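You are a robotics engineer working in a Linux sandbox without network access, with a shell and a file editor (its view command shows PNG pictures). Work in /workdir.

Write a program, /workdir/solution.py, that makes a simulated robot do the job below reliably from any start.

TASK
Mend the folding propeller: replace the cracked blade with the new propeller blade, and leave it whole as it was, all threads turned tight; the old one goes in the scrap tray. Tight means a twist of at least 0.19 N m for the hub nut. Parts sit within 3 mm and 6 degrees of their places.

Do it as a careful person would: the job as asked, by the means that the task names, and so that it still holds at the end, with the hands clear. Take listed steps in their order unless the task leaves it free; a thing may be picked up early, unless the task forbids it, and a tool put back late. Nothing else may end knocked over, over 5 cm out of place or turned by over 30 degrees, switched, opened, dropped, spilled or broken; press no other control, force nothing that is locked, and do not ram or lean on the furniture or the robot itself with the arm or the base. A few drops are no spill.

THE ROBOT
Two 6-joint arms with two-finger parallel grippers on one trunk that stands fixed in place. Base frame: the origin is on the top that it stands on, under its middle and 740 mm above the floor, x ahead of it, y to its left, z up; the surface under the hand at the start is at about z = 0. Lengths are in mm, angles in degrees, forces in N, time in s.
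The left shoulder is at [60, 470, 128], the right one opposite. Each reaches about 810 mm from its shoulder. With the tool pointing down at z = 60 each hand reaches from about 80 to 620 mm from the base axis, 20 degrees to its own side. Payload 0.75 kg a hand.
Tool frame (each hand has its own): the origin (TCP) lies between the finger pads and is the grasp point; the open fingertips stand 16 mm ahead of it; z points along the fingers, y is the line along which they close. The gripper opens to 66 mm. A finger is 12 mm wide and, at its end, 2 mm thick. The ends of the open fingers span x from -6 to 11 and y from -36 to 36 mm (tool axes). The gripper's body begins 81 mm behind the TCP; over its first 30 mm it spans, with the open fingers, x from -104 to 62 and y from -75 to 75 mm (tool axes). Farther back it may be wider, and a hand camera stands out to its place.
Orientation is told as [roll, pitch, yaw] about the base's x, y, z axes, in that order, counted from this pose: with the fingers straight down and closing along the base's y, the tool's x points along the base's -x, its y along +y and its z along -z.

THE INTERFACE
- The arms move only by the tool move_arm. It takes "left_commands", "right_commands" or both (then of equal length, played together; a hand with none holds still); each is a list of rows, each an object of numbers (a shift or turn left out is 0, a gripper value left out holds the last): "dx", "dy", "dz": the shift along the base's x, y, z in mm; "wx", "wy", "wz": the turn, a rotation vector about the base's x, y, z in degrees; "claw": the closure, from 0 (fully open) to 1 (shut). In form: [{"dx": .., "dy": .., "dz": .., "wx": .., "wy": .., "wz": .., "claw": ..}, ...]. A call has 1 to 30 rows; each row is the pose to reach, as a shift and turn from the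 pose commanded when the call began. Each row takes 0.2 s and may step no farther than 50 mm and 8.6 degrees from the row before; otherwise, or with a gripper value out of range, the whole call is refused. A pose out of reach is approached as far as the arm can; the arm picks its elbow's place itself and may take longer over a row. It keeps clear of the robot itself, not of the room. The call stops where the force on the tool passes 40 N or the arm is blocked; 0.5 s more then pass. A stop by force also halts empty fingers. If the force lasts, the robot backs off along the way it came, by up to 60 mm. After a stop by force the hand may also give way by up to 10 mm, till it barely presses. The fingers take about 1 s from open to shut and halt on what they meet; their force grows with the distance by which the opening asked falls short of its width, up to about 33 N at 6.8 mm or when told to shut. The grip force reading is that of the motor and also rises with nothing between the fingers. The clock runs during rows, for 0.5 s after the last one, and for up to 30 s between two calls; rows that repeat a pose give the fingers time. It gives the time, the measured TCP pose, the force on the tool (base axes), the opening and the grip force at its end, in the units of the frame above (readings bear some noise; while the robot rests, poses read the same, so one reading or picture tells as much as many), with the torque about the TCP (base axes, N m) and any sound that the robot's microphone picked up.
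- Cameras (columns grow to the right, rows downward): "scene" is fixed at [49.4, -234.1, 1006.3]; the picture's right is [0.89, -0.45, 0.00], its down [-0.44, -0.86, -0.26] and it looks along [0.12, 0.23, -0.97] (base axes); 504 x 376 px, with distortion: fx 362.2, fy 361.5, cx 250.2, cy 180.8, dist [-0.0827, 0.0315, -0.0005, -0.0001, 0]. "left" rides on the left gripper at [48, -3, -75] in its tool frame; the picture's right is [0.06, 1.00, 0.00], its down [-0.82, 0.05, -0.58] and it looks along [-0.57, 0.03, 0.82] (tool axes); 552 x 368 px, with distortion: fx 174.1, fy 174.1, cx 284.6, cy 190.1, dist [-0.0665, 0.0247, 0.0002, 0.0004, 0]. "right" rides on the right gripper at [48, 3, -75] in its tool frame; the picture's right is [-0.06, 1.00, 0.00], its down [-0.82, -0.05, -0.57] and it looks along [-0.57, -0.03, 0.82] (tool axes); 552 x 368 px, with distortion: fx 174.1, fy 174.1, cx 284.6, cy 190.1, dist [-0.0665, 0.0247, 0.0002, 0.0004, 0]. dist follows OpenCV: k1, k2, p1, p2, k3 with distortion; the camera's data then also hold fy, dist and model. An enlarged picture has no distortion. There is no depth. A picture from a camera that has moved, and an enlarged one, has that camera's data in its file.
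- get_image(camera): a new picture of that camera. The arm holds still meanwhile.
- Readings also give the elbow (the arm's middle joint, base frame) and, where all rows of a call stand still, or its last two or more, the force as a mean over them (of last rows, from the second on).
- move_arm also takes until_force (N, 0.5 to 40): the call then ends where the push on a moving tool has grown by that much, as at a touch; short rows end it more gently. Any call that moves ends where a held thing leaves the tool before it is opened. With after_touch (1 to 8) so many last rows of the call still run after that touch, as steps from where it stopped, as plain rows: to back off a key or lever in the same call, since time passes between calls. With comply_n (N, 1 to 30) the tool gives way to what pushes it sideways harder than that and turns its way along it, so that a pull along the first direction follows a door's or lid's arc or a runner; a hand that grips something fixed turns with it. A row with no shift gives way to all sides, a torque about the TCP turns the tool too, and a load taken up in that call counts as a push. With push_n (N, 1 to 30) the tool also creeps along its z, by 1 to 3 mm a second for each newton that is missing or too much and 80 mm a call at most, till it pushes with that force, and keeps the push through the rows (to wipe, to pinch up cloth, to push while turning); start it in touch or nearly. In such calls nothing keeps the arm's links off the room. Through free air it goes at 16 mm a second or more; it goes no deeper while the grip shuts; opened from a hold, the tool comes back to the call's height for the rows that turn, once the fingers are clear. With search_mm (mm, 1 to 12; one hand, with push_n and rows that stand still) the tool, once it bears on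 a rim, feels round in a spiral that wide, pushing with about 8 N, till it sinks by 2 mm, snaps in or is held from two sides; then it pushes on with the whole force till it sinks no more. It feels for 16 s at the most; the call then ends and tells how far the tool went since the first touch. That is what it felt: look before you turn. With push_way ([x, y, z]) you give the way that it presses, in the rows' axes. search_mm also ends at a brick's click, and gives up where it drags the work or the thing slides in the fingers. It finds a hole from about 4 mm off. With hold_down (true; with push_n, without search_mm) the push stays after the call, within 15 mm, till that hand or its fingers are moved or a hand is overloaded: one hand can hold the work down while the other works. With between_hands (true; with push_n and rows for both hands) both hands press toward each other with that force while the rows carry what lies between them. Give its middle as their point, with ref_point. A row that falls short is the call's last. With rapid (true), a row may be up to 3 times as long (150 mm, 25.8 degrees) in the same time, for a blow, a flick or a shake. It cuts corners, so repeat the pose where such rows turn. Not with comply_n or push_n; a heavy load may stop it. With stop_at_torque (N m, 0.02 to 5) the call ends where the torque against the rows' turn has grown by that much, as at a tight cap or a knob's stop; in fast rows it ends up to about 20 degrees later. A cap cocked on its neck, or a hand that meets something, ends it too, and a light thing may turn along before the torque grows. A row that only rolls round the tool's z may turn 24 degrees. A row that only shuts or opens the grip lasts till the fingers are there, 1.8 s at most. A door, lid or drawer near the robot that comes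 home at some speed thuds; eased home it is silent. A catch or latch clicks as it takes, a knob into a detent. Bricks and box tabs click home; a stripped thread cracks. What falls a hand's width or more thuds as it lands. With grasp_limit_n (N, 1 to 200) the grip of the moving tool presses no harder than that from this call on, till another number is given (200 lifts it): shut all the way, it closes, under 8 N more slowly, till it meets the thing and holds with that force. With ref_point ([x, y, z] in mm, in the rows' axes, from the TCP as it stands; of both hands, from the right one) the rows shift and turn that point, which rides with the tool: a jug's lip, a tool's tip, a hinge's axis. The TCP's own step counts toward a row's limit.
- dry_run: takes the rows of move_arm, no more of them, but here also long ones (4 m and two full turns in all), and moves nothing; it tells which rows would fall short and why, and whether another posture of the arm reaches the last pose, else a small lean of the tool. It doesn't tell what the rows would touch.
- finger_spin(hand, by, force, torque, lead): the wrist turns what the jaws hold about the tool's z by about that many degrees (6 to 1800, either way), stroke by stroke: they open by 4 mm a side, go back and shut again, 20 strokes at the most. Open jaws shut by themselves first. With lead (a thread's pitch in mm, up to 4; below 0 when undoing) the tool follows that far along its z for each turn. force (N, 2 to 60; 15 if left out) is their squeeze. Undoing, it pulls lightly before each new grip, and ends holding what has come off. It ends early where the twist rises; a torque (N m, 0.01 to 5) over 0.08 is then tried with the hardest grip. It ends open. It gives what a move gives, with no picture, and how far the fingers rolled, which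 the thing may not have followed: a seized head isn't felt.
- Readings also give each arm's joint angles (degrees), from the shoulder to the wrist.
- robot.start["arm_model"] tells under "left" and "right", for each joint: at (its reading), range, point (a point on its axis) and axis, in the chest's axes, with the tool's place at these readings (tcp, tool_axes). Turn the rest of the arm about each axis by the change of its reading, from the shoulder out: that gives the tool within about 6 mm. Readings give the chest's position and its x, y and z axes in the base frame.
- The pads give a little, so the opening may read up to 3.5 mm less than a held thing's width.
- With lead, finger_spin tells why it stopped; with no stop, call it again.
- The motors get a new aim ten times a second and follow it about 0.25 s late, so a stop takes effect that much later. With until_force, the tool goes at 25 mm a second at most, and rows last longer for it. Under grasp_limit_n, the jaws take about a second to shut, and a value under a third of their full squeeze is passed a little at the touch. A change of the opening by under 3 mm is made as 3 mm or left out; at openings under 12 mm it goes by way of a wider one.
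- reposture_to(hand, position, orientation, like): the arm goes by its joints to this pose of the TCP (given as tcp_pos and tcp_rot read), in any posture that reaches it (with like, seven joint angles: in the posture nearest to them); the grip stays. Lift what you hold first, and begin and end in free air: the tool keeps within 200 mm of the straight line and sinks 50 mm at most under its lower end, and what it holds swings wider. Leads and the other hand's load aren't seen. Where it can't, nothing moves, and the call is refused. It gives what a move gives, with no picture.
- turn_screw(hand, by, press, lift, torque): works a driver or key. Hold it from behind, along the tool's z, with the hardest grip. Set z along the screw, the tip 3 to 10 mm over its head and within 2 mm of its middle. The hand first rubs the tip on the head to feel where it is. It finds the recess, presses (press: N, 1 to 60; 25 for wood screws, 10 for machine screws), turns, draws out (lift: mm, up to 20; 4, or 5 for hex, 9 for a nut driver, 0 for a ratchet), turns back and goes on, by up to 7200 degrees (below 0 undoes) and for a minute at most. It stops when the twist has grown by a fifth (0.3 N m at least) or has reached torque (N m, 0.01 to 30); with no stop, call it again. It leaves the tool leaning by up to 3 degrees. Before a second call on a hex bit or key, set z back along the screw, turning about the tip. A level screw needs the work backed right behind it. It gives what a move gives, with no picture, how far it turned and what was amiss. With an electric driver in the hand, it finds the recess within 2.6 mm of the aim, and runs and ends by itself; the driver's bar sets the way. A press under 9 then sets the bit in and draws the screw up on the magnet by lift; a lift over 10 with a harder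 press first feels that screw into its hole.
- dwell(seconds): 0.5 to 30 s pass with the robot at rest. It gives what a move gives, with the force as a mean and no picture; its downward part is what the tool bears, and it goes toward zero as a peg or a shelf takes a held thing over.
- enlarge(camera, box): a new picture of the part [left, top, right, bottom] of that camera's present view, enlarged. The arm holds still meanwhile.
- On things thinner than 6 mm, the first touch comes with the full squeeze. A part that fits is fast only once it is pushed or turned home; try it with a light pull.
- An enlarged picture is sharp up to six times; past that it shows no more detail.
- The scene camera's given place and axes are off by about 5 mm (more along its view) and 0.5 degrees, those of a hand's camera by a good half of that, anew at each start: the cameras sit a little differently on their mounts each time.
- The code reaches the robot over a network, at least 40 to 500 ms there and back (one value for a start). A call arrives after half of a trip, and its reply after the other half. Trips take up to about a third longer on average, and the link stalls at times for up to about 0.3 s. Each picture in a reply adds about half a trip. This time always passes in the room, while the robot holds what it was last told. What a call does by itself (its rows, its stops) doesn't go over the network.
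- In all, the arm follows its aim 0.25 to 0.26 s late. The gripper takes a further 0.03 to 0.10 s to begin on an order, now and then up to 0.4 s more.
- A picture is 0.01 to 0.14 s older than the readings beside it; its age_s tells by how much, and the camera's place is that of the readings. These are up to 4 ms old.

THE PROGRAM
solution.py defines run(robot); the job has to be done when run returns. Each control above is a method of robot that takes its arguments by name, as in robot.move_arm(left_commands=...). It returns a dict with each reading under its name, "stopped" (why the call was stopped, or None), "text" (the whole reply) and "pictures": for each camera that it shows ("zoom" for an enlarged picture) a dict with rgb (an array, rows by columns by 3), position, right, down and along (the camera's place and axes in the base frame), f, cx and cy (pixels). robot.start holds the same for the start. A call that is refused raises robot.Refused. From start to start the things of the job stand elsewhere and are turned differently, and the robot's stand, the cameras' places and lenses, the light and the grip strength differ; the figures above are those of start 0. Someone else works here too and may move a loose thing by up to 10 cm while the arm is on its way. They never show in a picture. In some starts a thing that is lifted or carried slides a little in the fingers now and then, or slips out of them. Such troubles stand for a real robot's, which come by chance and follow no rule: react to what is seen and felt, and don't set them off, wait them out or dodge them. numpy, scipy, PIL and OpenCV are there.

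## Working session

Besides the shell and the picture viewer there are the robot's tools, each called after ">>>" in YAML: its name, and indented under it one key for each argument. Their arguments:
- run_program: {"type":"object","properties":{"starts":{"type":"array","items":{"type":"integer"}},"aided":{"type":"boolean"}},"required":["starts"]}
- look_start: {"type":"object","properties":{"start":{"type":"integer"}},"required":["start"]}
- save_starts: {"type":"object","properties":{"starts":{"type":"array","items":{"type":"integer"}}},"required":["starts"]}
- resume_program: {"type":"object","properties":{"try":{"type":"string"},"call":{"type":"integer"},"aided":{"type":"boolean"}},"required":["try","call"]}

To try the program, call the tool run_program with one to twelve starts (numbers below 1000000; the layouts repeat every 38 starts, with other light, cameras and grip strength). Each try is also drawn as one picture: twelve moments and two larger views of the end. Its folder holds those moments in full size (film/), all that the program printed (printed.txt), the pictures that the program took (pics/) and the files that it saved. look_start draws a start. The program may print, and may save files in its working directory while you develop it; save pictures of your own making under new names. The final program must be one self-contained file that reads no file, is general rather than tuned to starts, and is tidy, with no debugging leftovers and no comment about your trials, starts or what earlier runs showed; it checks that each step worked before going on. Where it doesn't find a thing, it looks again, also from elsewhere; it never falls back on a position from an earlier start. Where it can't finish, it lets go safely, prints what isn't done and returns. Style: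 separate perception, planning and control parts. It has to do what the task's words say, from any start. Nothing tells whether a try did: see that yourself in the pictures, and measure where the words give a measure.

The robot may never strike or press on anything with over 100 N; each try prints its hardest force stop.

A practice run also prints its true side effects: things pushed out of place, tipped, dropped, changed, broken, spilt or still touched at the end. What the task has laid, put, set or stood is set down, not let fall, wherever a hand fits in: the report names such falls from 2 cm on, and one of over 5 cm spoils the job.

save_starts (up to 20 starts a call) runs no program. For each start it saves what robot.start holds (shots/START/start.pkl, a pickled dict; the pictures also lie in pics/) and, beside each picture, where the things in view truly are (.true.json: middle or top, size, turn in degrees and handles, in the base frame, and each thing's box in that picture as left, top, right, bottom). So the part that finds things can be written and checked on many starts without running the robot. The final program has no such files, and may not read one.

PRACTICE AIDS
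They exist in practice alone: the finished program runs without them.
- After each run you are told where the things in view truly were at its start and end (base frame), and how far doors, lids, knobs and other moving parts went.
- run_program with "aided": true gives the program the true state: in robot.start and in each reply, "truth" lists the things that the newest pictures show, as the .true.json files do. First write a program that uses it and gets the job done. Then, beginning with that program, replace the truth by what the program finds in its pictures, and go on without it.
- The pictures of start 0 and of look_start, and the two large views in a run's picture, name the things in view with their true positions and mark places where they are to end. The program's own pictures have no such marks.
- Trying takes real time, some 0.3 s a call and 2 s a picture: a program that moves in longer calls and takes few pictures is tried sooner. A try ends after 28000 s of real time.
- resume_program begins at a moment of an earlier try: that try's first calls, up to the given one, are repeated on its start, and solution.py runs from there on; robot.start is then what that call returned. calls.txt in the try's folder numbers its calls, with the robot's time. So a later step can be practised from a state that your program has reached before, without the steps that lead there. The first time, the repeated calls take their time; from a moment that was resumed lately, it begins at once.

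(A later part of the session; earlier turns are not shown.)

```bash
cd /workdir; ls dev; ls runs/053_start185 | head -80; wc -l dev/p*.py
```

```text
base.py
bundle.pkl
chain.py
dbg.py
drop.py
drop2.py
e1.py
e10.py
e11.py
e2.py
e3.py
e4.py
e5.py
e6.py
e7.py
e8.py
e9.py
ed.py
flip.py
j.py
k1.py
k2.py
k3.py
k4.py
l1.py
lib.py
m1.py
m10.py
m11.py
m2.py
m3.py
m4.py
m5.py
m6.py
m7.py
m8.py
m9.py
off.py
p0_geom.py
p1_vision.py
p2_shapes.py
p3_find.py
p4_arm.py
p5_plan.py
p6_skills.py
p7_job.py
pic.py
probe.py
r.py
replay.py
slides.py
slips.py
t1.py
t2.py
t3.py
t4.py
t5.py
tools.py
v1.py
x.py
x0.py
x1.py
calls.txt
film
film.png
log.txt
pics
printed.txt
rec.pkl
room.png
solution.py
v010_scene.pkl
v010_scene.png
v014_mount.pkl
v014_mount.png
v016_bearing.pkl
v016_bearing.png
v017_wing0.pkl
v017_wing0.png
v018_wing1.pkl
v018_wing1.png
v022_mount.pkl
v022_mount.png
v024_bearing.pkl
v024_bearing.png
v025_wing0.pkl
v025_wing0.png
v026_wing1.pkl
v026_wing1.png
v029_bearing.pkl
v029_bearing.png
v032_bearing.pkl
v032_bearing.png
v043_bearing.pkl
v043_bearing.png
v043_load.pkl
v043_load.png
v046_load.pkl
v046_load.png
v062_bearing.pkl
v062_bearing.png
v065_bearing.pkl
v065_bearing.png
v065_seat.pkl
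v065_seat.png
v069_bearing.pkl
v069_bearing.png
v069_seat.pkl
v069_seat.png
v073_bearing.pkl
v073_bearing.png
v073_seat.pkl
v073_seat.png
v077_bearing.pkl
v077_bearing.png
v077_seat.pkl
v077_seat.png
v081_bearing.pkl
v081_bearing.png
v081_seat.pkl
v081_seat.png
v085_bearing.pkl
v085_bearing.png
v085_seat.pkl
v085_seat.png
v089_bearing.pkl
v089_bearing.png
v089_seat.pkl
v089_seat.png
v093_bearing.pkl
v093_bearing.png
v093_seat.pkl
v093_seat.png
v097_bearing.pkl
v097_bearing.png
v097_seat.pkl
v097_seat.png
v101_bearing.pkl
v101_bearing.png
v101_seat.pkl
v101_seat.png
v106_bearing.pkl
   114 dev/p0_geom.py
   311 dev/p1_vision.py
   118 dev/p2_shapes.py
   229 dev/p3_find.py
   289 dev/p4_arm.py
   300 dev/p5_plan.py
   476 dev/p6_skills.py
   253 dev/p7_job.py
    10 dev/pic.py
    19 dev/probe.py
  2119 total
```

```bash
cd /workdir; cat dev/p0*.py dev/p1*.py
```

```text
"""Mends the folding propeller.

The spinner, the hub nut and the clamp bar are taken off and set aside, the cracked blade is laid in the scrap
tray, the new blade goes on its pin, and the hub is built up again with the nut turned tight.

Perception fits the things' outlines to the pictures; the stand serves as the landmark by which each hand learns
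where it truly is. Planning chooses hands, grips, ways and places. Control moves the arms, and checks each step by
sight and by feel. A step that fails is tried again from a fresh look.
"""

import copy
from collections import namedtuple
from contextlib import suppress
from itertools import product

import cv2
import numpy as np
from scipy.spatial.transform import Rotation

# ============================================================================
# Geometry. A pose is a 4 x 4 matrix; lengths are in mm, angles in degrees.
# ============================================================================

X, Y, Z = np.eye(3)
FINGERS_DOWN = np.diag([-1.0, 1.0, -1.0])


def turn(vector):
    return Rotation.from_rotvec(np.asarray(vector, float), degrees=True).as_matrix()


def turn_vector(rotation):
    return Rotation.from_matrix(rotation).as_rotvec(degrees=True)


def pose(place=(0, 0, 0), rotation=None):
    out = np.eye(4)
    out[:3, 3] = place
    if rotation is not None:
        out[:3, :3] = rotation
    return out


def flat_pose(place, yaw=0.0):
    return pose(place, turn(yaw * Z))


def tool_pose(place, yaw=0.0):
    """The tool with its fingers straight down."""
    return pose(place, turn(yaw * Z) @ FINGERS_DOWN)


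def inverse(p):
    return pose(-p[:3, :3].T @ p[:3, 3], p[:3, :3].T)


def carry(p, points):
    return np.asarray(points, float) @ p[:3, :3].T + p[:3, 3]


def shifted(p, shift):
    return pose(p[:3, 3] + shift, p[:3, :3])


def gap(goal, now):
    """Shift and turn that take one pose to the other, as six numbers."""
    return np.r_[goal[:3, 3] - now[:3, 3], turn_vector(goal[:3, :3] @ now[:3, :3].T)]


def stepped(p, step):
    return pose(p[:3, 3] + step[:3], turn(step[3:]) @ p[:3, :3])


def at_height(p, z):
    return shifted(p, (z - p[2, 3]) * Z)


def on_table(p):
    return flat_pose((p[0, 3], p[1, 3], 0), yaw_of(p))


def line_through(poses, shift, angle):
    """Poses on straight lines through the given ones, no more than this shift and this angle apart."""
    line = [poses[0]]
    for last, goal in zip(poses, poses[1:]):
        step = gap(goal, last)
        count = int(np.ceil(max(norm(step[:3]) / shift, norm(step[3:]) / angle, 1e-6)))
        line += [stepped(last, step * k / count) for k in range(1, count + 1)]
    return line


def norm(vector):
    return float(np.linalg.norm(vector))


def unit(vectors):
    return vectors / np.maximum(np.linalg.norm(vectors, axis=-1, keepdims=True), 1e-9)


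def wrap(angle, period=360.0):
    return (angle + period / 2) % period - period / 2


def bearing(vector):
    return float(np.degrees(np.arctan2(vector[1], vector[0])))


def yaw_of(p):
    return bearing(p[:3, 0])


def tilt_of(p):
    return float(np.degrees(np.arccos(np.clip(p[2, 2], -1, 1))))


# ============================================================================
# Perception: pictures, colours, and fitting a shape's outline to a picture
# ============================================================================

TABLE_COLOUR = np.array([122.0, 152.0, 132.0])


def ramp(value, low, high):
    return np.clip((value - low) / (high - low), 0, 1)


def chroma(rgb):
    logs = np.log(rgb + 6.0)
    return logs[..., 0] - logs[..., 1], logs[..., 2] - logs[..., 1]


def colours(rgb):
    """How well each pixel matches each of the job's materials, from 0 to 1. Glare is that of orange."""
    red, blue = chroma(rgb)
    light = rgb.max(-1)
    green = -red - blue
    bluish = ramp(blue - red, 0.45, 0.9) * ramp(blue, 0.05, 0.2)
    warm = ramp(-blue, 0.15, 0.3) * ramp(light, 60, 90)
    hue = -blue / np.maximum(red, 0.1)
    return {
        "table": ramp(green, 0.14, 0.24) * ramp(-red, 0.02, 0.1) * ramp(blue, 0.06, -0.02)
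        * ramp(-blue, 0.5, 0.35) * ramp(light, 35, 55),
        "orange": warm * ramp(red, 0.28, 0.45) * ramp(red + blue, 0.55, 0.35),
        "glare": ramp(light, 170, 200) * ramp(red, 0.2, 0.3) * ramp(hue, 0.18, 0.28) * ramp(hue, 0.9, 0.7),
        "wood": warm * ramp(red, 0.02, 0.1) * ramp(red, 0.45, 0.3) * ramp(-blue, 1.0, 0.75),
        "red": ramp(red, 0.45, 0.65) * ramp(red + blue, 0.35, 0.55) * ramp(light, 35, 55),
        "blue": bluish,
        "pale": ramp(np.hypot(red, blue), 0.3, 0.17) * ramp(green, 0.24, 0.14) * ramp(light, 75, 105),
        "dark": ramp(light, 100, 75) * (1 - bluish),
        "light": ramp(light, 85, 110),
    }


def camera_gain(picture):
    """The gains that take a camera's cast and exposure out, by the table top: the greenest large area in view."""
    few = cv2.blur(np.asarray(picture["rgb"], np.float32), (4, 4))[::4, ::4].reshape(-1, 3)
    red, blue = chroma(few)
    green = np.where((np.abs(red - blue) < 0.6) & (few[:, 1] > 50), -red - blue, -1)
    return TABLE_COLOUR / np.median(few[np.abs(green - np.percentile(green, 92)) < 0.06], 0)


def balanced(rgb):
    """The picture with what is left of cast and shade taken out, where enough of the table top is in it."""
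    rgb = rgb.astype(np.float32)
    few = rgb[::4, ::4].reshape(-1, 3)
    red, blue = chroma(few)
    top = (red < -0.1) & (red > -0.45) & (blue < -0.03) & (blue > -0.35) & (few[:, 1] > 70)
    if top.mean() < 0.03:
        return rgb
    gain = TABLE_COLOUR / np.median(few[top], 0)
    return rgb * (gain * np.clip(gain[1], 0.6, 1.4) / gain[1]).astype(np.float32)


class View:
    """One picture and its camera. 'camera' is the best known pose of that camera."""

    def __init__(self, picture, gain):
        axes = np.column_stack([picture["right"], picture["down"], picture["along"]])
        self.camera = pose(picture["position"], Rotation.from_matrix(axes).as_matrix())
        self.focal = np.array([picture["f"], picture.get("fy", picture["f"])], float)
        self.centre = np.array([picture["cx"], picture["cy"]], float)
        self.dist = np.array(picture.get("dist", np.zeros(5)), float)
        self.image = cv2.GaussianBlur(balanced(np.asarray(picture["rgb"]) * gain), (0, 0), 0.6)
        self.size = np.array(self.image.shape[1::-1])
        self.hidden = np.zeros(self.image.shape[:2], np.uint8)

    def pixels(self, points):
        local = carry(inverse(self.camera), points)
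        xy = local[..., :2] / np.maximum(local[..., 2:], 1.0)
        x, y = xy[..., 0], xy[..., 1]
        r2 = np.minimum(x * x + y * y, 4.0)
        k1, k2, p1, p2, k3 = self.dist
        radial = 1 + r2 * (k1 + r2 * (k2 + r2 * k3))
        bent = np.stack([x * radial + 2 * p1 * x * y + p2 * (r2 + 2 * x * x),
                         y * radial + p1 * (r2 + 2 * y * y) + 2 * p2 * x * y], -1)
        return bent * self.focal + self.centre

    def lookup(self, layer, pixels):
        flat = np.clip(pixels.reshape(-1, pixels.shape[-2], 2), -9, 9999).astype(np.float32)
        found = cv2.remap(layer, flat, None, cv2.INTER_LINEAR, borderMode=cv2.BORDER_REPLICATE)
        return found.reshape(pixels.shape[:-1] + layer.shape[2:])

    def shows(self, pixels):
        inside = np.all((pixels > 1) & (pixels < self.size - 2), -1)
        return inside & (self.lookup(self.hidden, pixels) == 0)

    def hide(self, pixels, margin=0):
        """Marks the convex patch round these pixels as covered by something nearer."""
        patch = cv2.convexHull(np.clip(pixels, -9999, 9999).round().astype(np.int32))
        cv2.fillConvexPoly(self.hidden, patch, 255)
        if margin:
            cv2.polylines(self.hidden, [patch], True, 255, int(2 * margin) + 1)

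    def within(self, frame):
        """This view with its camera told in another frame."""
        view = copy.copy(self)
        view.camera = inverse(frame) @ self.camera
        return view

    def without(self, points, margin=2.0):
        """This view with a convex body, and some millimetres round it, left out."""
        view = copy.copy(self)
        view.hidden = self.hidden.copy()
        view.hide(view.pixels(points), margin * view.scale(points.mean(0)))
        return view

    def scale(self, point):
        """Pixels to a millimetre at this point."""
        return self.focal[0] / max(carry(inverse(self.camera), point)[2], 40.0)


def ring(radius, z, centre=(0, 0), count=40):
    angle = np.arange(count) * 2 * np.pi / count
    return np.c_[centre[0] + radius * np.cos(angle), centre[1] + radius * np.sin(angle), np.full(count, z)]


def lathe(profile, centre=(0, 0)):
    return np.vstack([ring(radius, z, centre) for radius, z in profile])


def slab(length, width, heights, corner=0.0):
    arc = np.linspace(0, np.pi / 2, 6 if corner else 1)
    return np.array([(sx * (length / 2 - corner) + corner * np.cos(t),
                      sy * (width / 2 - corner) + corner * np.sin(t), z)
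                     for k, (sx, sy) in enumerate([(1, 1), (-1, 1), (-1, -1), (1, -1)])
                     for t in arc + k * np.pi / 2 for z in heights])


class Contour:
    """A line that parts one material (on its inner side) from others."""

    def __init__(self, vertices, inside, outside, step, keep=None, weight=1.0):
        self.vertices = np.asarray(vertices, float)
        self.inside, self.outside = inside.split(), outside.split()
        self.step, self.keep, self.weight = step, keep, weight
        self.place = pose()

    def at(self, place, weight=1.0):
        moved = copy.copy(self)
        moved.place, moved.weight = place @ self.place, self.weight * weight
        return moved

    def line(self, eye):
        return self.vertices

    def outline(self, eye):
        """Evenly spread points of the line as seen from eye, and its direction at each."""
        line = self.line(carry(inverse(self.place), eye))
        legs = np.diff(line, axis=0)
        ends = np.r_[0, np.cumsum(np.linalg.norm(legs, axis=1))]
        marks = np.arange(self.step / 2, ends[-1], self.step)
        leg = np.searchsorted(ends, marks, "right") - 1
        ways = unit(legs)[leg]
        points = line[leg] + ways * (marks - ends[leg])[:, None]
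        kept = self.keep(points) if self.keep else slice(None)
        return carry(self.place, points[kept]), ways[kept] @ self.place[:3, :3].T


class Solid(Contour):
    """The silhouette of a convex body."""

    def line(self, eye):
        rays = unit(self.vertices - eye)
        ahead = unit(rays.mean(0))
        for _ in range(40):
            widest = rays[np.argmin(rays @ ahead)]
            if widest @ ahead > 0.2:
                break
            ahead = unit(ahead + 0.2 * widest)
        side = unit(np.cross(ahead, X if abs(ahead[0]) < 0.8 else Y))
        flat = np.c_[rays @ side, rays @ np.cross(ahead, side)] / np.maximum(rays @ ahead, 0.01)[:, None]
        loop = cv2.convexHull((flat * 1000).astype(np.float32), returnPoints=False)[:, 0]
        return self.vertices[np.r_[loop, loop[0]]]


class Loft(Contour):
    """The silhouette of a long body, given as cross-sections along its x."""

    def line(self, eye):
        rays, (dy, dz) = self.vertices - eye, -eye[1:]
        angle = np.arctan2(dy * rays[..., 2] - dz * rays[..., 1], dy * rays[..., 1] + dz * rays[..., 2])
        k = np.arange(len(rays))
        return np.vstack([self.vertices[k, angle.argmax(1)], self.vertices[k, angle.argmin(1)][::-1]])


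def find_edges(view, contour, place, reach):
    """Looks across a contour, up to reach pixels to either side, for its change of material.

    Gives the contour's points in view, the pixels of the edges found, their normals and their weights."""
    points, ways = contour.outline(carry(inverse(place), view.camera[:3, 3]))
    at = view.pixels(carry(place, points))
    seen = view.shows(at) if len(at) else []
    if not np.any(seen):
        return np.zeros((0, 3)), np.zeros((0, 2)), np.zeros((0, 2)), np.zeros(0)
    points, at = points[seen], at[seen]
    way = unit(view.pixels(carry(place, points + 0.1 * ways[seen])) - at)
    normal = np.c_[way[:, 1], -way[:, 0]]
    steps = np.arange(-2 * round(reach) - 8, 2 * round(reach) + 9) / 2
    spots = at[:, None] + steps[None, :, None] * normal[:, None]
    rgb = sum(view.lookup(view.image, spots + k * way[:, None]) for k in (-0.8, 0, 0.8)) / 3
    kinds, shown = colours(rgb), view.shows(spots)
    inner = np.max([kinds[k] for k in contour.inside], 0) * shown
    outer = np.max([kinds[k] for k in contour.outside], 0) * shown * (1 - inner)
    slope = np.linalg.norm(np.gradient(rgb, axis=1), axis=-1)
    middle = np.arange(8, len(steps) - 8)
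    fits = (inner[:, middle - 3] + inner[:, middle - 5]) * (outer[:, middle + 3] + outer[:, middle + 5]) / 4
    best = (fits * slope[:, middle] * np.exp(-0.5 * (steps[middle] / reach) ** 2)).argmax(1)
    window = middle[best][:, None] + np.arange(-3, 4)
    peak = np.take_along_axis(slope, window, 1)
    sharp = peak[:, 3] / np.maximum(peak.max(1), 1e-6)
    weight = ramp(fits[np.arange(len(at)), best], 0.25, 0.6) * ramp(peak[:, 3], 1.5, 4) * ramp(sharp, 0.5, 0.8)
    peak = np.maximum(peak - 0.5 * peak.max(1, keepdims=True), 0) + 1e-9
    offset = (peak * steps[window]).sum(1) / peak.sum(1)
    return points, at + offset[:, None] * normal, normal, weight


Fit = namedtuple("Fit", "pose support count doubt")


def fit(views, shape, guess, spread, reach=6.0, start=None):
    """The pose near guess at which the shape's contours lie on the edges in the views.

    spread: how far the guess may be off, in three shifts and three turns. reach: how far to look, in mm, at first
    from the pose start. The result also tells the share and number of points that met an edge, and the doubt
    left in the pose."""
    spread = np.asarray(spread, float)
    step = np.zeros(6) if start is None else gap(start, guess)
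    for stage in (1.0, 0.7, 0.45, 0.25, 0.1, 0.0, 0.0):
        place, edges = stepped(guess, step), []
        for view in views:
            width = float(np.clip(reach * stage * view.scale(place[:3, 3]), 2.0, 30.0))
            found = [find_edges(view, contour, place, width) for contour in shape]
            trust = np.concatenate([np.full(len(f[0]), c.weight) for c, f in zip(shape, found)])
            noise = max(0.3 + view.focal[0] / 3000, width / 6)
            edges.append((view, noise, trust, *map(np.concatenate, zip(*found))))
        weight = np.concatenate([e[-1] for e in edges])
        trust = np.concatenate([e[2] for e in edges])

        def misses(trial):
            moved = stepped(guess, trial)
            return np.concatenate([((view.pixels(carry(moved, points)) - spots) * normals).sum(1) / noise
                                   for view, noise, _, points, spots, normals, _ in edges])

        for _ in range(4):
            miss = misses(step)
            slopes = np.array([(misses(step + 0.01 * axis) - miss) / 0.01 for axis in np.eye(6)]).T
            share = 0.25 * weight * trust / (1 + miss ** 2)
            stiffness = slopes.T @ (slopes * share[:, None]) + np.diag(spread ** -2.0)
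            step = step - np.linalg.solve(stiffness, slopes.T @ (share * miss) + step / spread ** 2)
    met = int(np.sum((weight > 0.3) & (np.abs(misses(step)) < 2.5)))
    return Fit(stepped(guess, step), met / max(len(weight), 1), met, np.sqrt(np.diag(np.linalg.inv(stiffness))))


def top_view(view, z, middle, radius, cell):
    """The colours on the level z round a point as maps (rows along x), and the cells' places."""
    offsets = np.arange(-round(radius / cell), round(radius / cell) + 1) * cell
    xs, ys = np.meshgrid(middle[0] + offsets, middle[1] + offsets, indexing="ij")
    points = np.stack([xs, ys, np.full_like(xs, z)], -1)
    spots = view.pixels(points)
    local = carry(inverse(view.camera), points)
    shown = view.shows(spots) & (local[..., 2] > 0.45 * np.linalg.norm(local, axis=-1))
    maps = {k: v * shown for k, v in colours(view.lookup(view.image, spots)).items()}
    return {**maps, "shown": shown}, points


def stencils(outlines, yaws, half, cell):
    """A footprint drawn on a map's grid, once for each yaw."""
    for yaw in yaws:
        inside = np.zeros((2 * half + 1,) * 2, np.uint8)
        for outline in outlines:
            corners = carry(flat_pose((0, 0, 0), yaw), outline)[:, 1::-1] / cell + half
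            cv2.fillPoly(inside, [np.round(corners * 16).astype(np.int32)], 1, shift=4)
        yield inside


def search(view, material, ground, outlines, z, middle, radius, yaws, cell=2.5, allowed=None):
    """The three best level poses, with their scores, at which a footprint is of a material and has ground round it.

    A part of the footprint may be out of view or behind something dark, such as an arm. allowed(points) tells
    where the thing can be."""
    half = int(max(np.linalg.norm(o[:, :2], axis=1).max() for o in outlines) / cell) + 6
    maps, points = top_view(view, z, middle, radius + half * cell, cell)
    paint, floor = (np.max([maps[k] for k in kinds.split()], 0) for kinds in (material, ground))
    clear = np.max([maps["shown"] - maps["dark"], paint, floor], 0)

    def share(layer, patch):
        patch = (patch / patch.sum()).astype(np.float32)
        met, seen = (cv2.matchTemplate(m.astype(np.float32), patch, cv2.TM_CCORR) for m in (layer, clear))
        return met / (0.3 + 0.7 * np.maximum(seen, 0.4))

    scores = np.array([share(paint, inside) * share(floor, cv2.dilate(inside, disc(5)) - cv2.dilate(inside, disc(2)))
                       for inside in stencils(outlines, yaws, half, cell)])
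    if allowed:
        scores *= allowed(points[half:-half, half:-half])
    found = []
    for _ in range(3):
        k, row, column = np.unravel_index(scores.argmax(), scores.shape)
        found.append((float(scores[k, row, column]), flat_pose(points[row + half, column + half], yaws[k])))
        near = max(half // 3, 4)
        scores[:, max(row - near, 0):row + near + 1, max(column - near, 0):column + near + 1] = -1
    return found


def disc(radius):
    return cv2.getStructuringElement(cv2.MORPH_ELLIPSE, (2 * radius + 1,) * 2)
```

```bash
cd /workdir; cat dev/p2*.py dev/p3*.py
```

```text
# ============================================================================
# Perception: the shapes of the things. The stand's origin is on the table under
# the shaft, its y along the blades; a part's origin is under its middle (a
# blade's under its hole), with x along the part.
# ============================================================================

PIN_OFFSET, PIN_TOP, SHAFT_TOP = 26.0, 60.0, 86.0
BLADE_SEAT, BAR_SEAT, NUT_SEAT = 45.0, 53.0, 62.0
THREAD_START, THREAD_PITCH = 69.1, 1.25
REST_HEIGHT, TRAY_FLOOR, TRAY_RIM = 24.0, 4.0, 28.0
BLADE_MIDDLE, BLADE_LENGTH, ROOT_MIDDLE = 77.0, 164.0, 4 * Z

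BLADE_SECTIONS = [(12, 8.4, 8), (20, 8.7, 8), (28, 10.9, 6), (38, 14.2, 3), (50, 16.8, 1.4), (62, 18.2, 1.2),
                  (74, 18.9, 1), (86, 17.9, 1), (100, 16.8, 1), (115, 14.6, 1), (130, 12.6, 1), (142, 10.1, 0.8),
                  (152, 7.7, 0.6), (159, 4.8, 0.5), (163.5, 1.4, 0.5)]
WING_BODY = np.array([[(x, -half, 0), (x, half, 0), (x, half, top), (x, -half, top)]
                      for x, half, top in BLADE_SECTIONS])
ROOT_BODY = lathe([(10.45, 0), (10.45, 8)])
BAR_BODY = slab(73.6, 24, (0, 9), 6.0)
NUT_BODY = lathe([(13, 0), (13, 14.5)])
SPINNER_BODY = lathe([(17.97, 0), (17.97, 25.5), (17.3, 29.4), (15.4, 33.4), (13.1, 37), (11, 40), (8, 42.5), (1, 46)])
TRAY_BODY = slab(230, 100, (0, TRAY_RIM), 6.0)
TRAY_WALLS = [wall * side for wall in (slab(230, 4, [TRAY_RIM]) + 48 * Y, slab(4, 100, [TRAY_RIM]) + 113 * X)
              for side in (1, (-1, -1, 1))]
STAND_BODY = slab(80, 390, (0, 55))
STAND_BLOCKS = [slab(80, 300, [7]), ring(31, BLADE_SEAT), ring(4, SHAFT_TOP)]
STAND_BLOCKS += [block * side for block in (slab(48, 20, [BLADE_SEAT]) + 131 * Y, ring(3, PIN_TOP) + PIN_OFFSET * Y)
                 for side in (1, (1, -1, 1))]
BLADE_FOOTPRINT = np.vstack([WING_BODY[:, 0], WING_BODY[::-1, 1], ring(10.45, 0, count=12)[2:11]])

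ANYTHING = "table pale wood red dark blue orange"


def other_than(material):
    return " ".join(kind for kind in ANYTHING.split() if kind not in material)


WING = [Loft(WING_BODY, "orange glare", other_than("orange"), 2.0)]
BLADE = WING + [Solid(ROOT_BODY, "orange", other_than("orange"), 0.6, keep=lambda p: p[:, 0] < 6)]
INVERTED_BLADE = [contour.at(pose(2 * ROOT_MIDDLE, turn(180 * X))) for contour in BLADE]
BAR = [Solid(BAR_BODY, "blue", other_than("blue"), 1.0)]
KNURL = np.array([ring(12.15 if k % 2 else 13.05, 14.1, count=48)[k % 48] for k in range(48, -1, -1)])
NUT = [Contour(KNURL, "pale", other_than("pale"), 0.62),
       Solid(ring(4.25, 14.5), other_than("pale"), "pale", 0.7)]
NUT_FROM_SIDE = [Solid(lathe([(12.8, 4), (12.8, 14.5)]), "pale", other_than("pale"), 0.7),
                 Solid(lathe([(7.8, 0), (7.8, 4)]), "pale", other_than("pale"), 0.7, keep=lambda p: p[:, 2] < 3.5)]
SPINNER = [Solid(SPINNER_BODY, "pale", other_than("pale"), 1.0)]
TRAY = [Solid(TRAY_BODY, "red", "table pale", 3.0)]

PLATE = [Solid(slab(79.7, 300, [6.6]), "pale", "table", 3.0)]
MOTOR = [Solid(lathe([(30.8, 28), (30.8, 36)]), "dark", "pale table", 1.5, keep=lambda p: abs(p[:, 0]) > 17)]
MOTOR += [Solid(carry(flat_pose((0, 0, 39), angle), slab(10, 6, [0]) + 21 * X), "orange", "dark", 1.2,
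                keep=lambda p: abs(p[:, 0]) > 16) for angle in (15, 45, 135, 165, 195, 225, 315, 345)]

BLADE_SEATS = [flat_pose((0, side * PIN_OFFSET, BLADE_SEAT), side * 90) for side in (1, -1)]
STAND = PLATE + MOTOR + [WING[0].at(seat, 0.25) for seat in BLADE_SEATS]

# A finger's silhouette, in the tool's frame with the jaws shut.
FINGER_EDGE = np.array([(11.8, 13.65, -4), (9.0, 1.4, 16), (9.0, 0, 16), (-1.2, 0, 16), (-8.45, 2.0, -4)])
PAD, FINGERTIP = np.array([3.5, 0.0, 14.0]), np.array([4.0, 0.0, 16.0])


def finger_edges(opening):
    edge = FINGER_EDGE + opening / 2 * Y
    return edge[::-1], edge * (1, -1, 1)


class Part:
    """A loose part: how it looks, how it is gripped, and where it was last known to be.

    bodies are convex and together cover it; it is found by its footprint at the height 'sight'. It looks the
    same after a turn by 'period' (0: any turn). It goes onto a pin or shaft that ends at the height 'tip'; its
    hole meets that end with its underside at the height 'mouth'. 'toppled' is how it lies on its side."""

    def __init__(self, name, material, shape, bodies, footprint, sight, period, width, grip,
                 tip=SHAFT_TOP, recess=0.0, toppled=None):
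        self.name, self.material, self.shape, self.bodies = name, material, shape, bodies
        self.footprint, self.sight, self.period, self.toppled = footprint, sight, period, toppled
        self.width, self.grip, self.tip, self.mouth = width, np.array(grip, float), tip, tip - recess
        self.points, self.is_blade = np.vstack(bodies), shape is BLADE
        self.seat = self.pose = None
        self.mounted = self.lost = self.fallen = False

    @property
    def inverted(self):
        return self.shape is INVERTED_BLADE

    def on_side(self, place):
        return tilt_of(place) > 50

    def fit(self, views, guess, spread, reach):
        """Fits the part's shape to the views. A round part keeps the guess's turn about its axis."""
        if self.period:
            return fit(views, self.shape, guess, spread, reach)
        if self.shape is not NUT:
            best = fit(views, self.shape, guess, spread, reach)
        elif unit(carry(inverse(guess), views[0].camera[:3, 3]))[2] < 0.5:
            best = fit(views, NUT_FROM_SIDE, guess, spread, reach)
        else:
            best = max((fit(views, NUT, guess @ flat_pose((0, 0, 0), twist), [*spread[:5], 4], reach)
                        for twist in (0, 5, 10)), key=lambda found: found.count)
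        return best._replace(pose=best.pose @ flat_pose((0, 0, 0), -yaw_of(inverse(guess) @ best.pose)))


def blade(name):
    bodies = [ROOT_BODY, WING_BODY[:3].reshape(-1, 3), WING_BODY[2:].reshape(-1, 3)]
    return Part(name, "orange glare", BLADE, bodies, BLADE_FOOTPRINT, 3, 360, 18.0, (20.5, 0, 17.5), PIN_TOP)


def hub_parts():
    return (Part("clamp bar", "blue", BAR, [BAR_BODY], slab(74, 24, [0], 6), 8, 180, 24.0, (3, 0, 18),
                 toppled=pose(12 * Z, turn(90 * X)) @ pose(-4.5 * Z)),
            Part("hub nut", "pale", NUT, [NUT_BODY], ring(12, 0), 14, 0, 25.5, (1, 0, 19.5),
                 toppled=pose(13 * Z, turn(90 * Y)) @ pose(-7.25 * Z)),
            Part("spinner", "pale", SPINNER, [SPINNER_BODY], ring(19, 0), 24, 0, 36.0, (2.5, 0, 26), recess=18,
                 toppled=pose(18.4 * Z, turn(114 * Y)) @ pose(-23 * Z)))


# ============================================================================
# Perception: finding things
# ============================================================================

WORK_AREA, TRAY_AREA = ((230.0, 0.0), 480.0), ((230.0, 0.0), 560.0)


def find_stand(view, middle, radius, yaws):
    """The stand's pose, found by the blades on it and borne out by its own edges; None if it is not seen."""
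    footprints = [carry(seat, BLADE_FOOTPRINT) for seat in BLADE_SEATS]
    guesses = search(view, "orange", "pale table blue dark red", footprints, BLADE_SEAT, middle, radius, yaws)
    found = max((fit([view], STAND, on_table(guess), [15, 15, 3, 1, 1, 4], 14) for _, guess in guesses),
                key=lambda found: found.count)
    log('find stand', [round(g[0], 2) for g in guesses], six(found.pose), found.support, found.count)  #DBG
    return on_table(found.pose) if found.count > 240 else None


def sightings(view, part, middle, radius, allowed, fallen):
    """The fits of a part to a view, near a point. A part that has fallen may lie on anything, and anyhow."""
    levels, ground = [TRAY_FLOOR, REST_HEIGHT] if part.is_blade else [0.0], "table wood red"
    if fallen:
        levels, ground = [TRAY_FLOOR, REST_HEIGHT, BLADE_SEAT] if part.period else [2.0], other_than(part.material)
    yaws, cell = np.arange(0, part.period or 1, 4.0), 2.5 if part.period else 1.5
    guesses = [(score, shifted(place, -part.sight * Z)) for z in levels
               for score, place in search(view, part.material, ground, [part.footprint], z + part.sight,
                                          middle, radius, yaws, cell, allowed)]
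    guesses.sort(key=lambda guess: -guess[0])
    log('find', part.name, [round(g[0], 2) for g in guesses])  #DBG
    guesses = [guess for score, guess in guesses[:4] if score > max(0.3, 0.75 * guesses[0][0])]
    if part.is_blade:
        guesses += [guess @ flat_pose((2 * BLADE_MIDDLE, 0, 0), 180) for guess in guesses]
    fits = [part.fit([view], guess, [8, 8, 4, 1, 1, 5], 8) for guess in guesses]
    if fallen and not any(found.support > 0.88 for found in fits):
        fits += [part.fit([view], guess, [10, 10, 15 if part.period else 3, 10, 15, 6], 12) for guess in guesses]
    if fallen and part.toppled is not None:
        fits += [part.fit([view], on_table(guess) @ flat_pose((0, 0, 0), yaw) @ part.toppled, [8, 8, 2, 2, 2, 20], 8)
                 for guess in guesses for yaw in ([0] if part.period else range(0, 360, 45))]
    for f in fits: f.support > 0.35 and log('   fit', six(f.pose), tilt_of(f.pose), f.support, f.count)  #DBG
    return [found for found in fits if found.support > (0.4 if part.period else 0.62)]


def find_in_fingers(views, part, held):
    """A held part's pose in the tool's frame, or None. A turn in the fingers counts only where it is plainly seen."""
    found = part.fit(views, held, [3, 1, 3, 1, 4 if part.period else 1.5, 1], 5)
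    if found.doubt[4] > max(0.45, abs(gap(found.pose, held)[4]) / 5):
        log('   unsure', gap(found.pose, held), found.support, found.doubt[4])  #DBG
        found = part.fit(views, held, [3, 1, 3, 0.3, 0.3, 0.3], 5)
    if found.support < 0.3:
        swung = [pose(PAD, turn(angle * Y)) @ pose(-PAD) @ held for angle in range(-48, 49, 12)]
        turned = max((part.fit(views, guess, [4, 1, 4, 2, 6, 3], 7) for guess in swung), key=lambda found: found.count)
        log('   swung', six(turned.pose), turned.support, turned.count, turned.doubt, 'was', found.support, found.count)  #DBG
        if turned.support > 0.45 and turned.count > 2 * found.count:
            found = turned
    log('load', part.name, six(found.pose), gap(found.pose, held), found.support, found.count, found.doubt); keep('load', views[-1], (part.shape, found.pose)); truth(part.name)  #DBG
    return found.pose if found.support > 0.2 else None


def find_tray(view, middle, radius):
    """The scrap tray's pose, with x along it; None unless a side and an end of it are seen."""
    cell, half, yaws = 4.0, 33, np.arange(0, 180, 3.0)
    maps, points = top_view(view, TRAY_RIM - 4, middle, radius + half * cell, cell)
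    evidence = (maps["red"] - maps["table"]).astype(np.float32)
    scores = np.array([cv2.matchTemplate(evidence, inside.astype(np.float32), cv2.TM_CCORR) / inside.sum()
                       for inside in stencils([slab(230, 100, [0])], yaws, half, cell)])
    k, row, column = np.unravel_index(scores.argmax(), scores.shape)
    guess = on_table(flat_pose(points[row + half, column + half], yaws[k]))
    found = fit([view], TRAY, guess, [10, 10, 2, 1, 1, 4], 14)
    log('tray', scores.max(), six(guess), six(found.pose), found.support, found.count, found.doubt); keep('tray', view, (TRAY, found.pose))  #DBG
    if scores.max() < 0.15 or found.support < 0.4 or found.doubt[:2].max() > 4:
        return None
    return on_table(found.pose)


def blemish(view, place):
    """The share of a blade's outer half that is not plain orange; None if too little of it is in view."""
    spots = np.array([(x, y, 1) for x in np.arange(70, 150, 0.5)
                      for y in np.linspace(-0.7, 0.7, 25) * np.interp(x, *np.array(BLADE_SECTIONS).T[:2])])
    pixels = view.pixels(carry(place, spots))
    rgb = view.lookup(view.image, pixels)
    kinds = colours(rgb)
    seen = view.shows(pixels) & (kinds["dark"] < 0.5)
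    if seen.mean() < 0.6:
        return None
    red = chroma(rgb[seen])[0]
    return float(np.mean(red < 0.72 * np.median(red)))


def wing_lies_at(view, place):
    """Whether a blade's wing points the way of this pose, and is not swung about its pin."""
    found = fit([view], WING, place, [1, 1, 2, 1, 2, 4], 8)
    log('wing', gap(found.pose, place), found.support, found.count); keep('wing', view, (WING, found.pose))  #DBG
    return found.support > 0.15 and abs(gap(found.pose, place)[5]) < 4


def uprightness(views, place):
    """From the side, a blade's wing is level with its root's underside: above 0 if that is so, below if upside down."""
    upright, flipped = (fit(views, shape, place, [8, 8, 8, 6, 6, 5], 12) for shape in (BLADE, INVERTED_BLADE))
    log('uprightness', upright.support, upright.count, flipped.support, flipped.count); keep('side', views[-1], (BLADE, upright.pose) if upright.count > flipped.count else (INVERTED_BLADE, flipped.pose)); truth('propeller')  #DBG
    return (upright.count - flipped.count) / max(upright.count, flipped.count, 100)


class Room:
    """A map of the table: where it is bare, and where something tall may stand."""

    CELL = 5.0

    def __init__(self, views, stand, columns):
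        layers, points = zip(*[top_view(view, 0, *WORK_AREA, self.CELL) for view in views])
        self.corner, self.columns = points[0][0, 0, :2], columns

        def seen(kinds):
            found = np.max([maps[kind] for maps in layers for kind in kinds.split()], 0) > 0.4
            return cv2.morphologyEx(found.astype(np.uint8), cv2.MORPH_CLOSE, disc(1))

        on_stand = np.all(np.abs(carry(inverse(stand), points[0])[..., :2]) < STAND_BODY.max(0)[:2], -1)
        low = cv2.morphologyEx(seen("table red wood orange glare") | on_stand, cv2.MORPH_OPEN, disc(3))
        self.bare, self.depth = (cv2.distanceTransform(layer, cv2.DIST_L2, 5) * self.CELL
                                 for layer in (seen("table") & ~on_stand, 1 - low))

    def cells(self, points):
        return np.round((points[..., :2] - self.corner) / self.CELL).astype(int)

    def lookup(self, layer, points):
        cells = np.clip(self.cells(points), 0, len(layer) - 1)
        return layer[cells[..., 0], cells[..., 1]]

    def space(self, points):
        """How far the table is bare round each point."""
        return self.lookup(self.bare, points)

    def is_low(self, points):
        return self.lookup(self.depth, points) < 10

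    def relief(self, bodies):
        """A map of how high these convex bodies reach."""
        layer = np.zeros_like(self.bare)
        for body in sorted(bodies, key=lambda body: body[:, 2].max()):
            cv2.fillConvexPoly(layer, cv2.convexHull(self.cells(body)[:, ::-1].astype(np.int32)), body[:, 2].max())
        return layer

    def clash(self, relief, points):
        """How deep the points reach into the things of a relief."""
        tops = self.lookup(relief, points)
        return float(np.max(np.where(tops > 0, np.maximum(tops - points[..., 2], 0), 0)))

    def into_robot(self, points, wide=False):
        """How deep the points reach into the robot's own columns, or into a wide berth round them."""
        return max(0.0, *(radius + wide * berth - np.linalg.norm(points[..., :2] - middle[:2], axis=-1).min()
                          for middle, radius, berth in self.columns))

    def intrusion(self, points):
        """How deep the points reach into the robot's own columns, or over things that may be tall."""
        depth = self.lookup(self.depth, points) - 0.25 * points[..., 2]
        return float(max(depth.max(), 2 * self.into_robot(points, wide=True)))


class Bench:
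    """What is known of the table and of the things on it."""

    def __init__(self):
        self.stand = self.tray = self.room = None
        self.good, self.cracked, self.new = map(blade, ("good blade", "cracked blade", "new blade"))
        self.bar, self.nut, self.spinner = hub_parts()
        self.parts = self.good, self.cracked, self.new, self.bar, self.nut, self.spinner

    def mount(self, part, height=None):
        """Notes that a part is on its pin or shaft: seated, or else at this height."""
        part.pose = self.stand @ (part.seat if height is None else at_height(part.seat, height))
        part.mounted = True

    def landmarks(self):
        """The stand's shape, with the parts that are on it."""
        return PLATE + MOTOR + [part.shape[0].at(inverse(self.stand) @ part.pose, 0.25) for part in self.parts
                                if part.mounted and part.period]

    def others(self, part):
        return [other for other in self.parts if other is not part and other.pose is not None]

    def space(self, points, part):
        """How far it is from each point to the nearest thing on the table, this part aside."""
        space = self.room.space(points)
        for other in self.others(part):
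            spans = points[:, None, :2] - carry(other.pose, other.footprint)[:, :2]
            space = np.minimum(space, np.linalg.norm(spans, axis=-1).min(1))
        return space

    def relief(self, part):
        """A map of how high the job's things reach, this part aside."""
        things = [(self.stand, STAND_BLOCKS)] + [(other.pose, other.bodies) for other in self.others(part)]
        if self.tray is not None:
            things.append((self.tray, TRAY_WALLS))
        return self.room.relief([carry(place, body) for place, bodies in things for body in bodies])

    def without_its_like(self, view, part):
        for other in self.others(part):
            if other.material == part.material:
                view = view.without(carry(other.pose, other.points), 4)
        return view

    def find(self, view, part, middle, radius, fallen=False):
        """A part's pose in a view, leaving out the things that it could be mixed up with."""
        view = self.without_its_like(view, part)
        if not fallen:
            view = view.without(carry(self.stand, STAND_BODY), 0)
        elif part.material == "pale":
            view = view.without(carry(self.stand, STAND_BLOCKS[0]), 2)
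        fits = sightings(view, part, middle, radius, None if part.is_blade else self.room.is_low, fallen)
        if not fits:
            keep('find', view); truth(part.name.split()[-1])  #DBG
            return None
        relief = self.relief(part)

        def rating(found):
            points = carry(found.pose, part.points)
            flat = part.period and not part.on_side(found.pose)
            underside = carry(found.pose, part.footprint)[:, 2].mean() if flat else points[:, 2].min()
            afloat = fallen and underside > self.room.lookup(relief, points).max() + 6
            return found.support ** 2 * found.count * (0.4 if afloat else 1.0)

        keep('find', view, (part.shape, max(fits, key=rating).pose)); truth(part.name.split()[-1])  #DBG
        return max(fits, key=rating).pose


def in_tray(tray, place):
    """Whether a blade at this pose lies within the tray's walls."""
    inside = np.abs(carry(inverse(tray) @ place, BLADE_FOOTPRINT)).max(0)
    return bool(np.all(inside < TRAY_BODY.max(0)))
```

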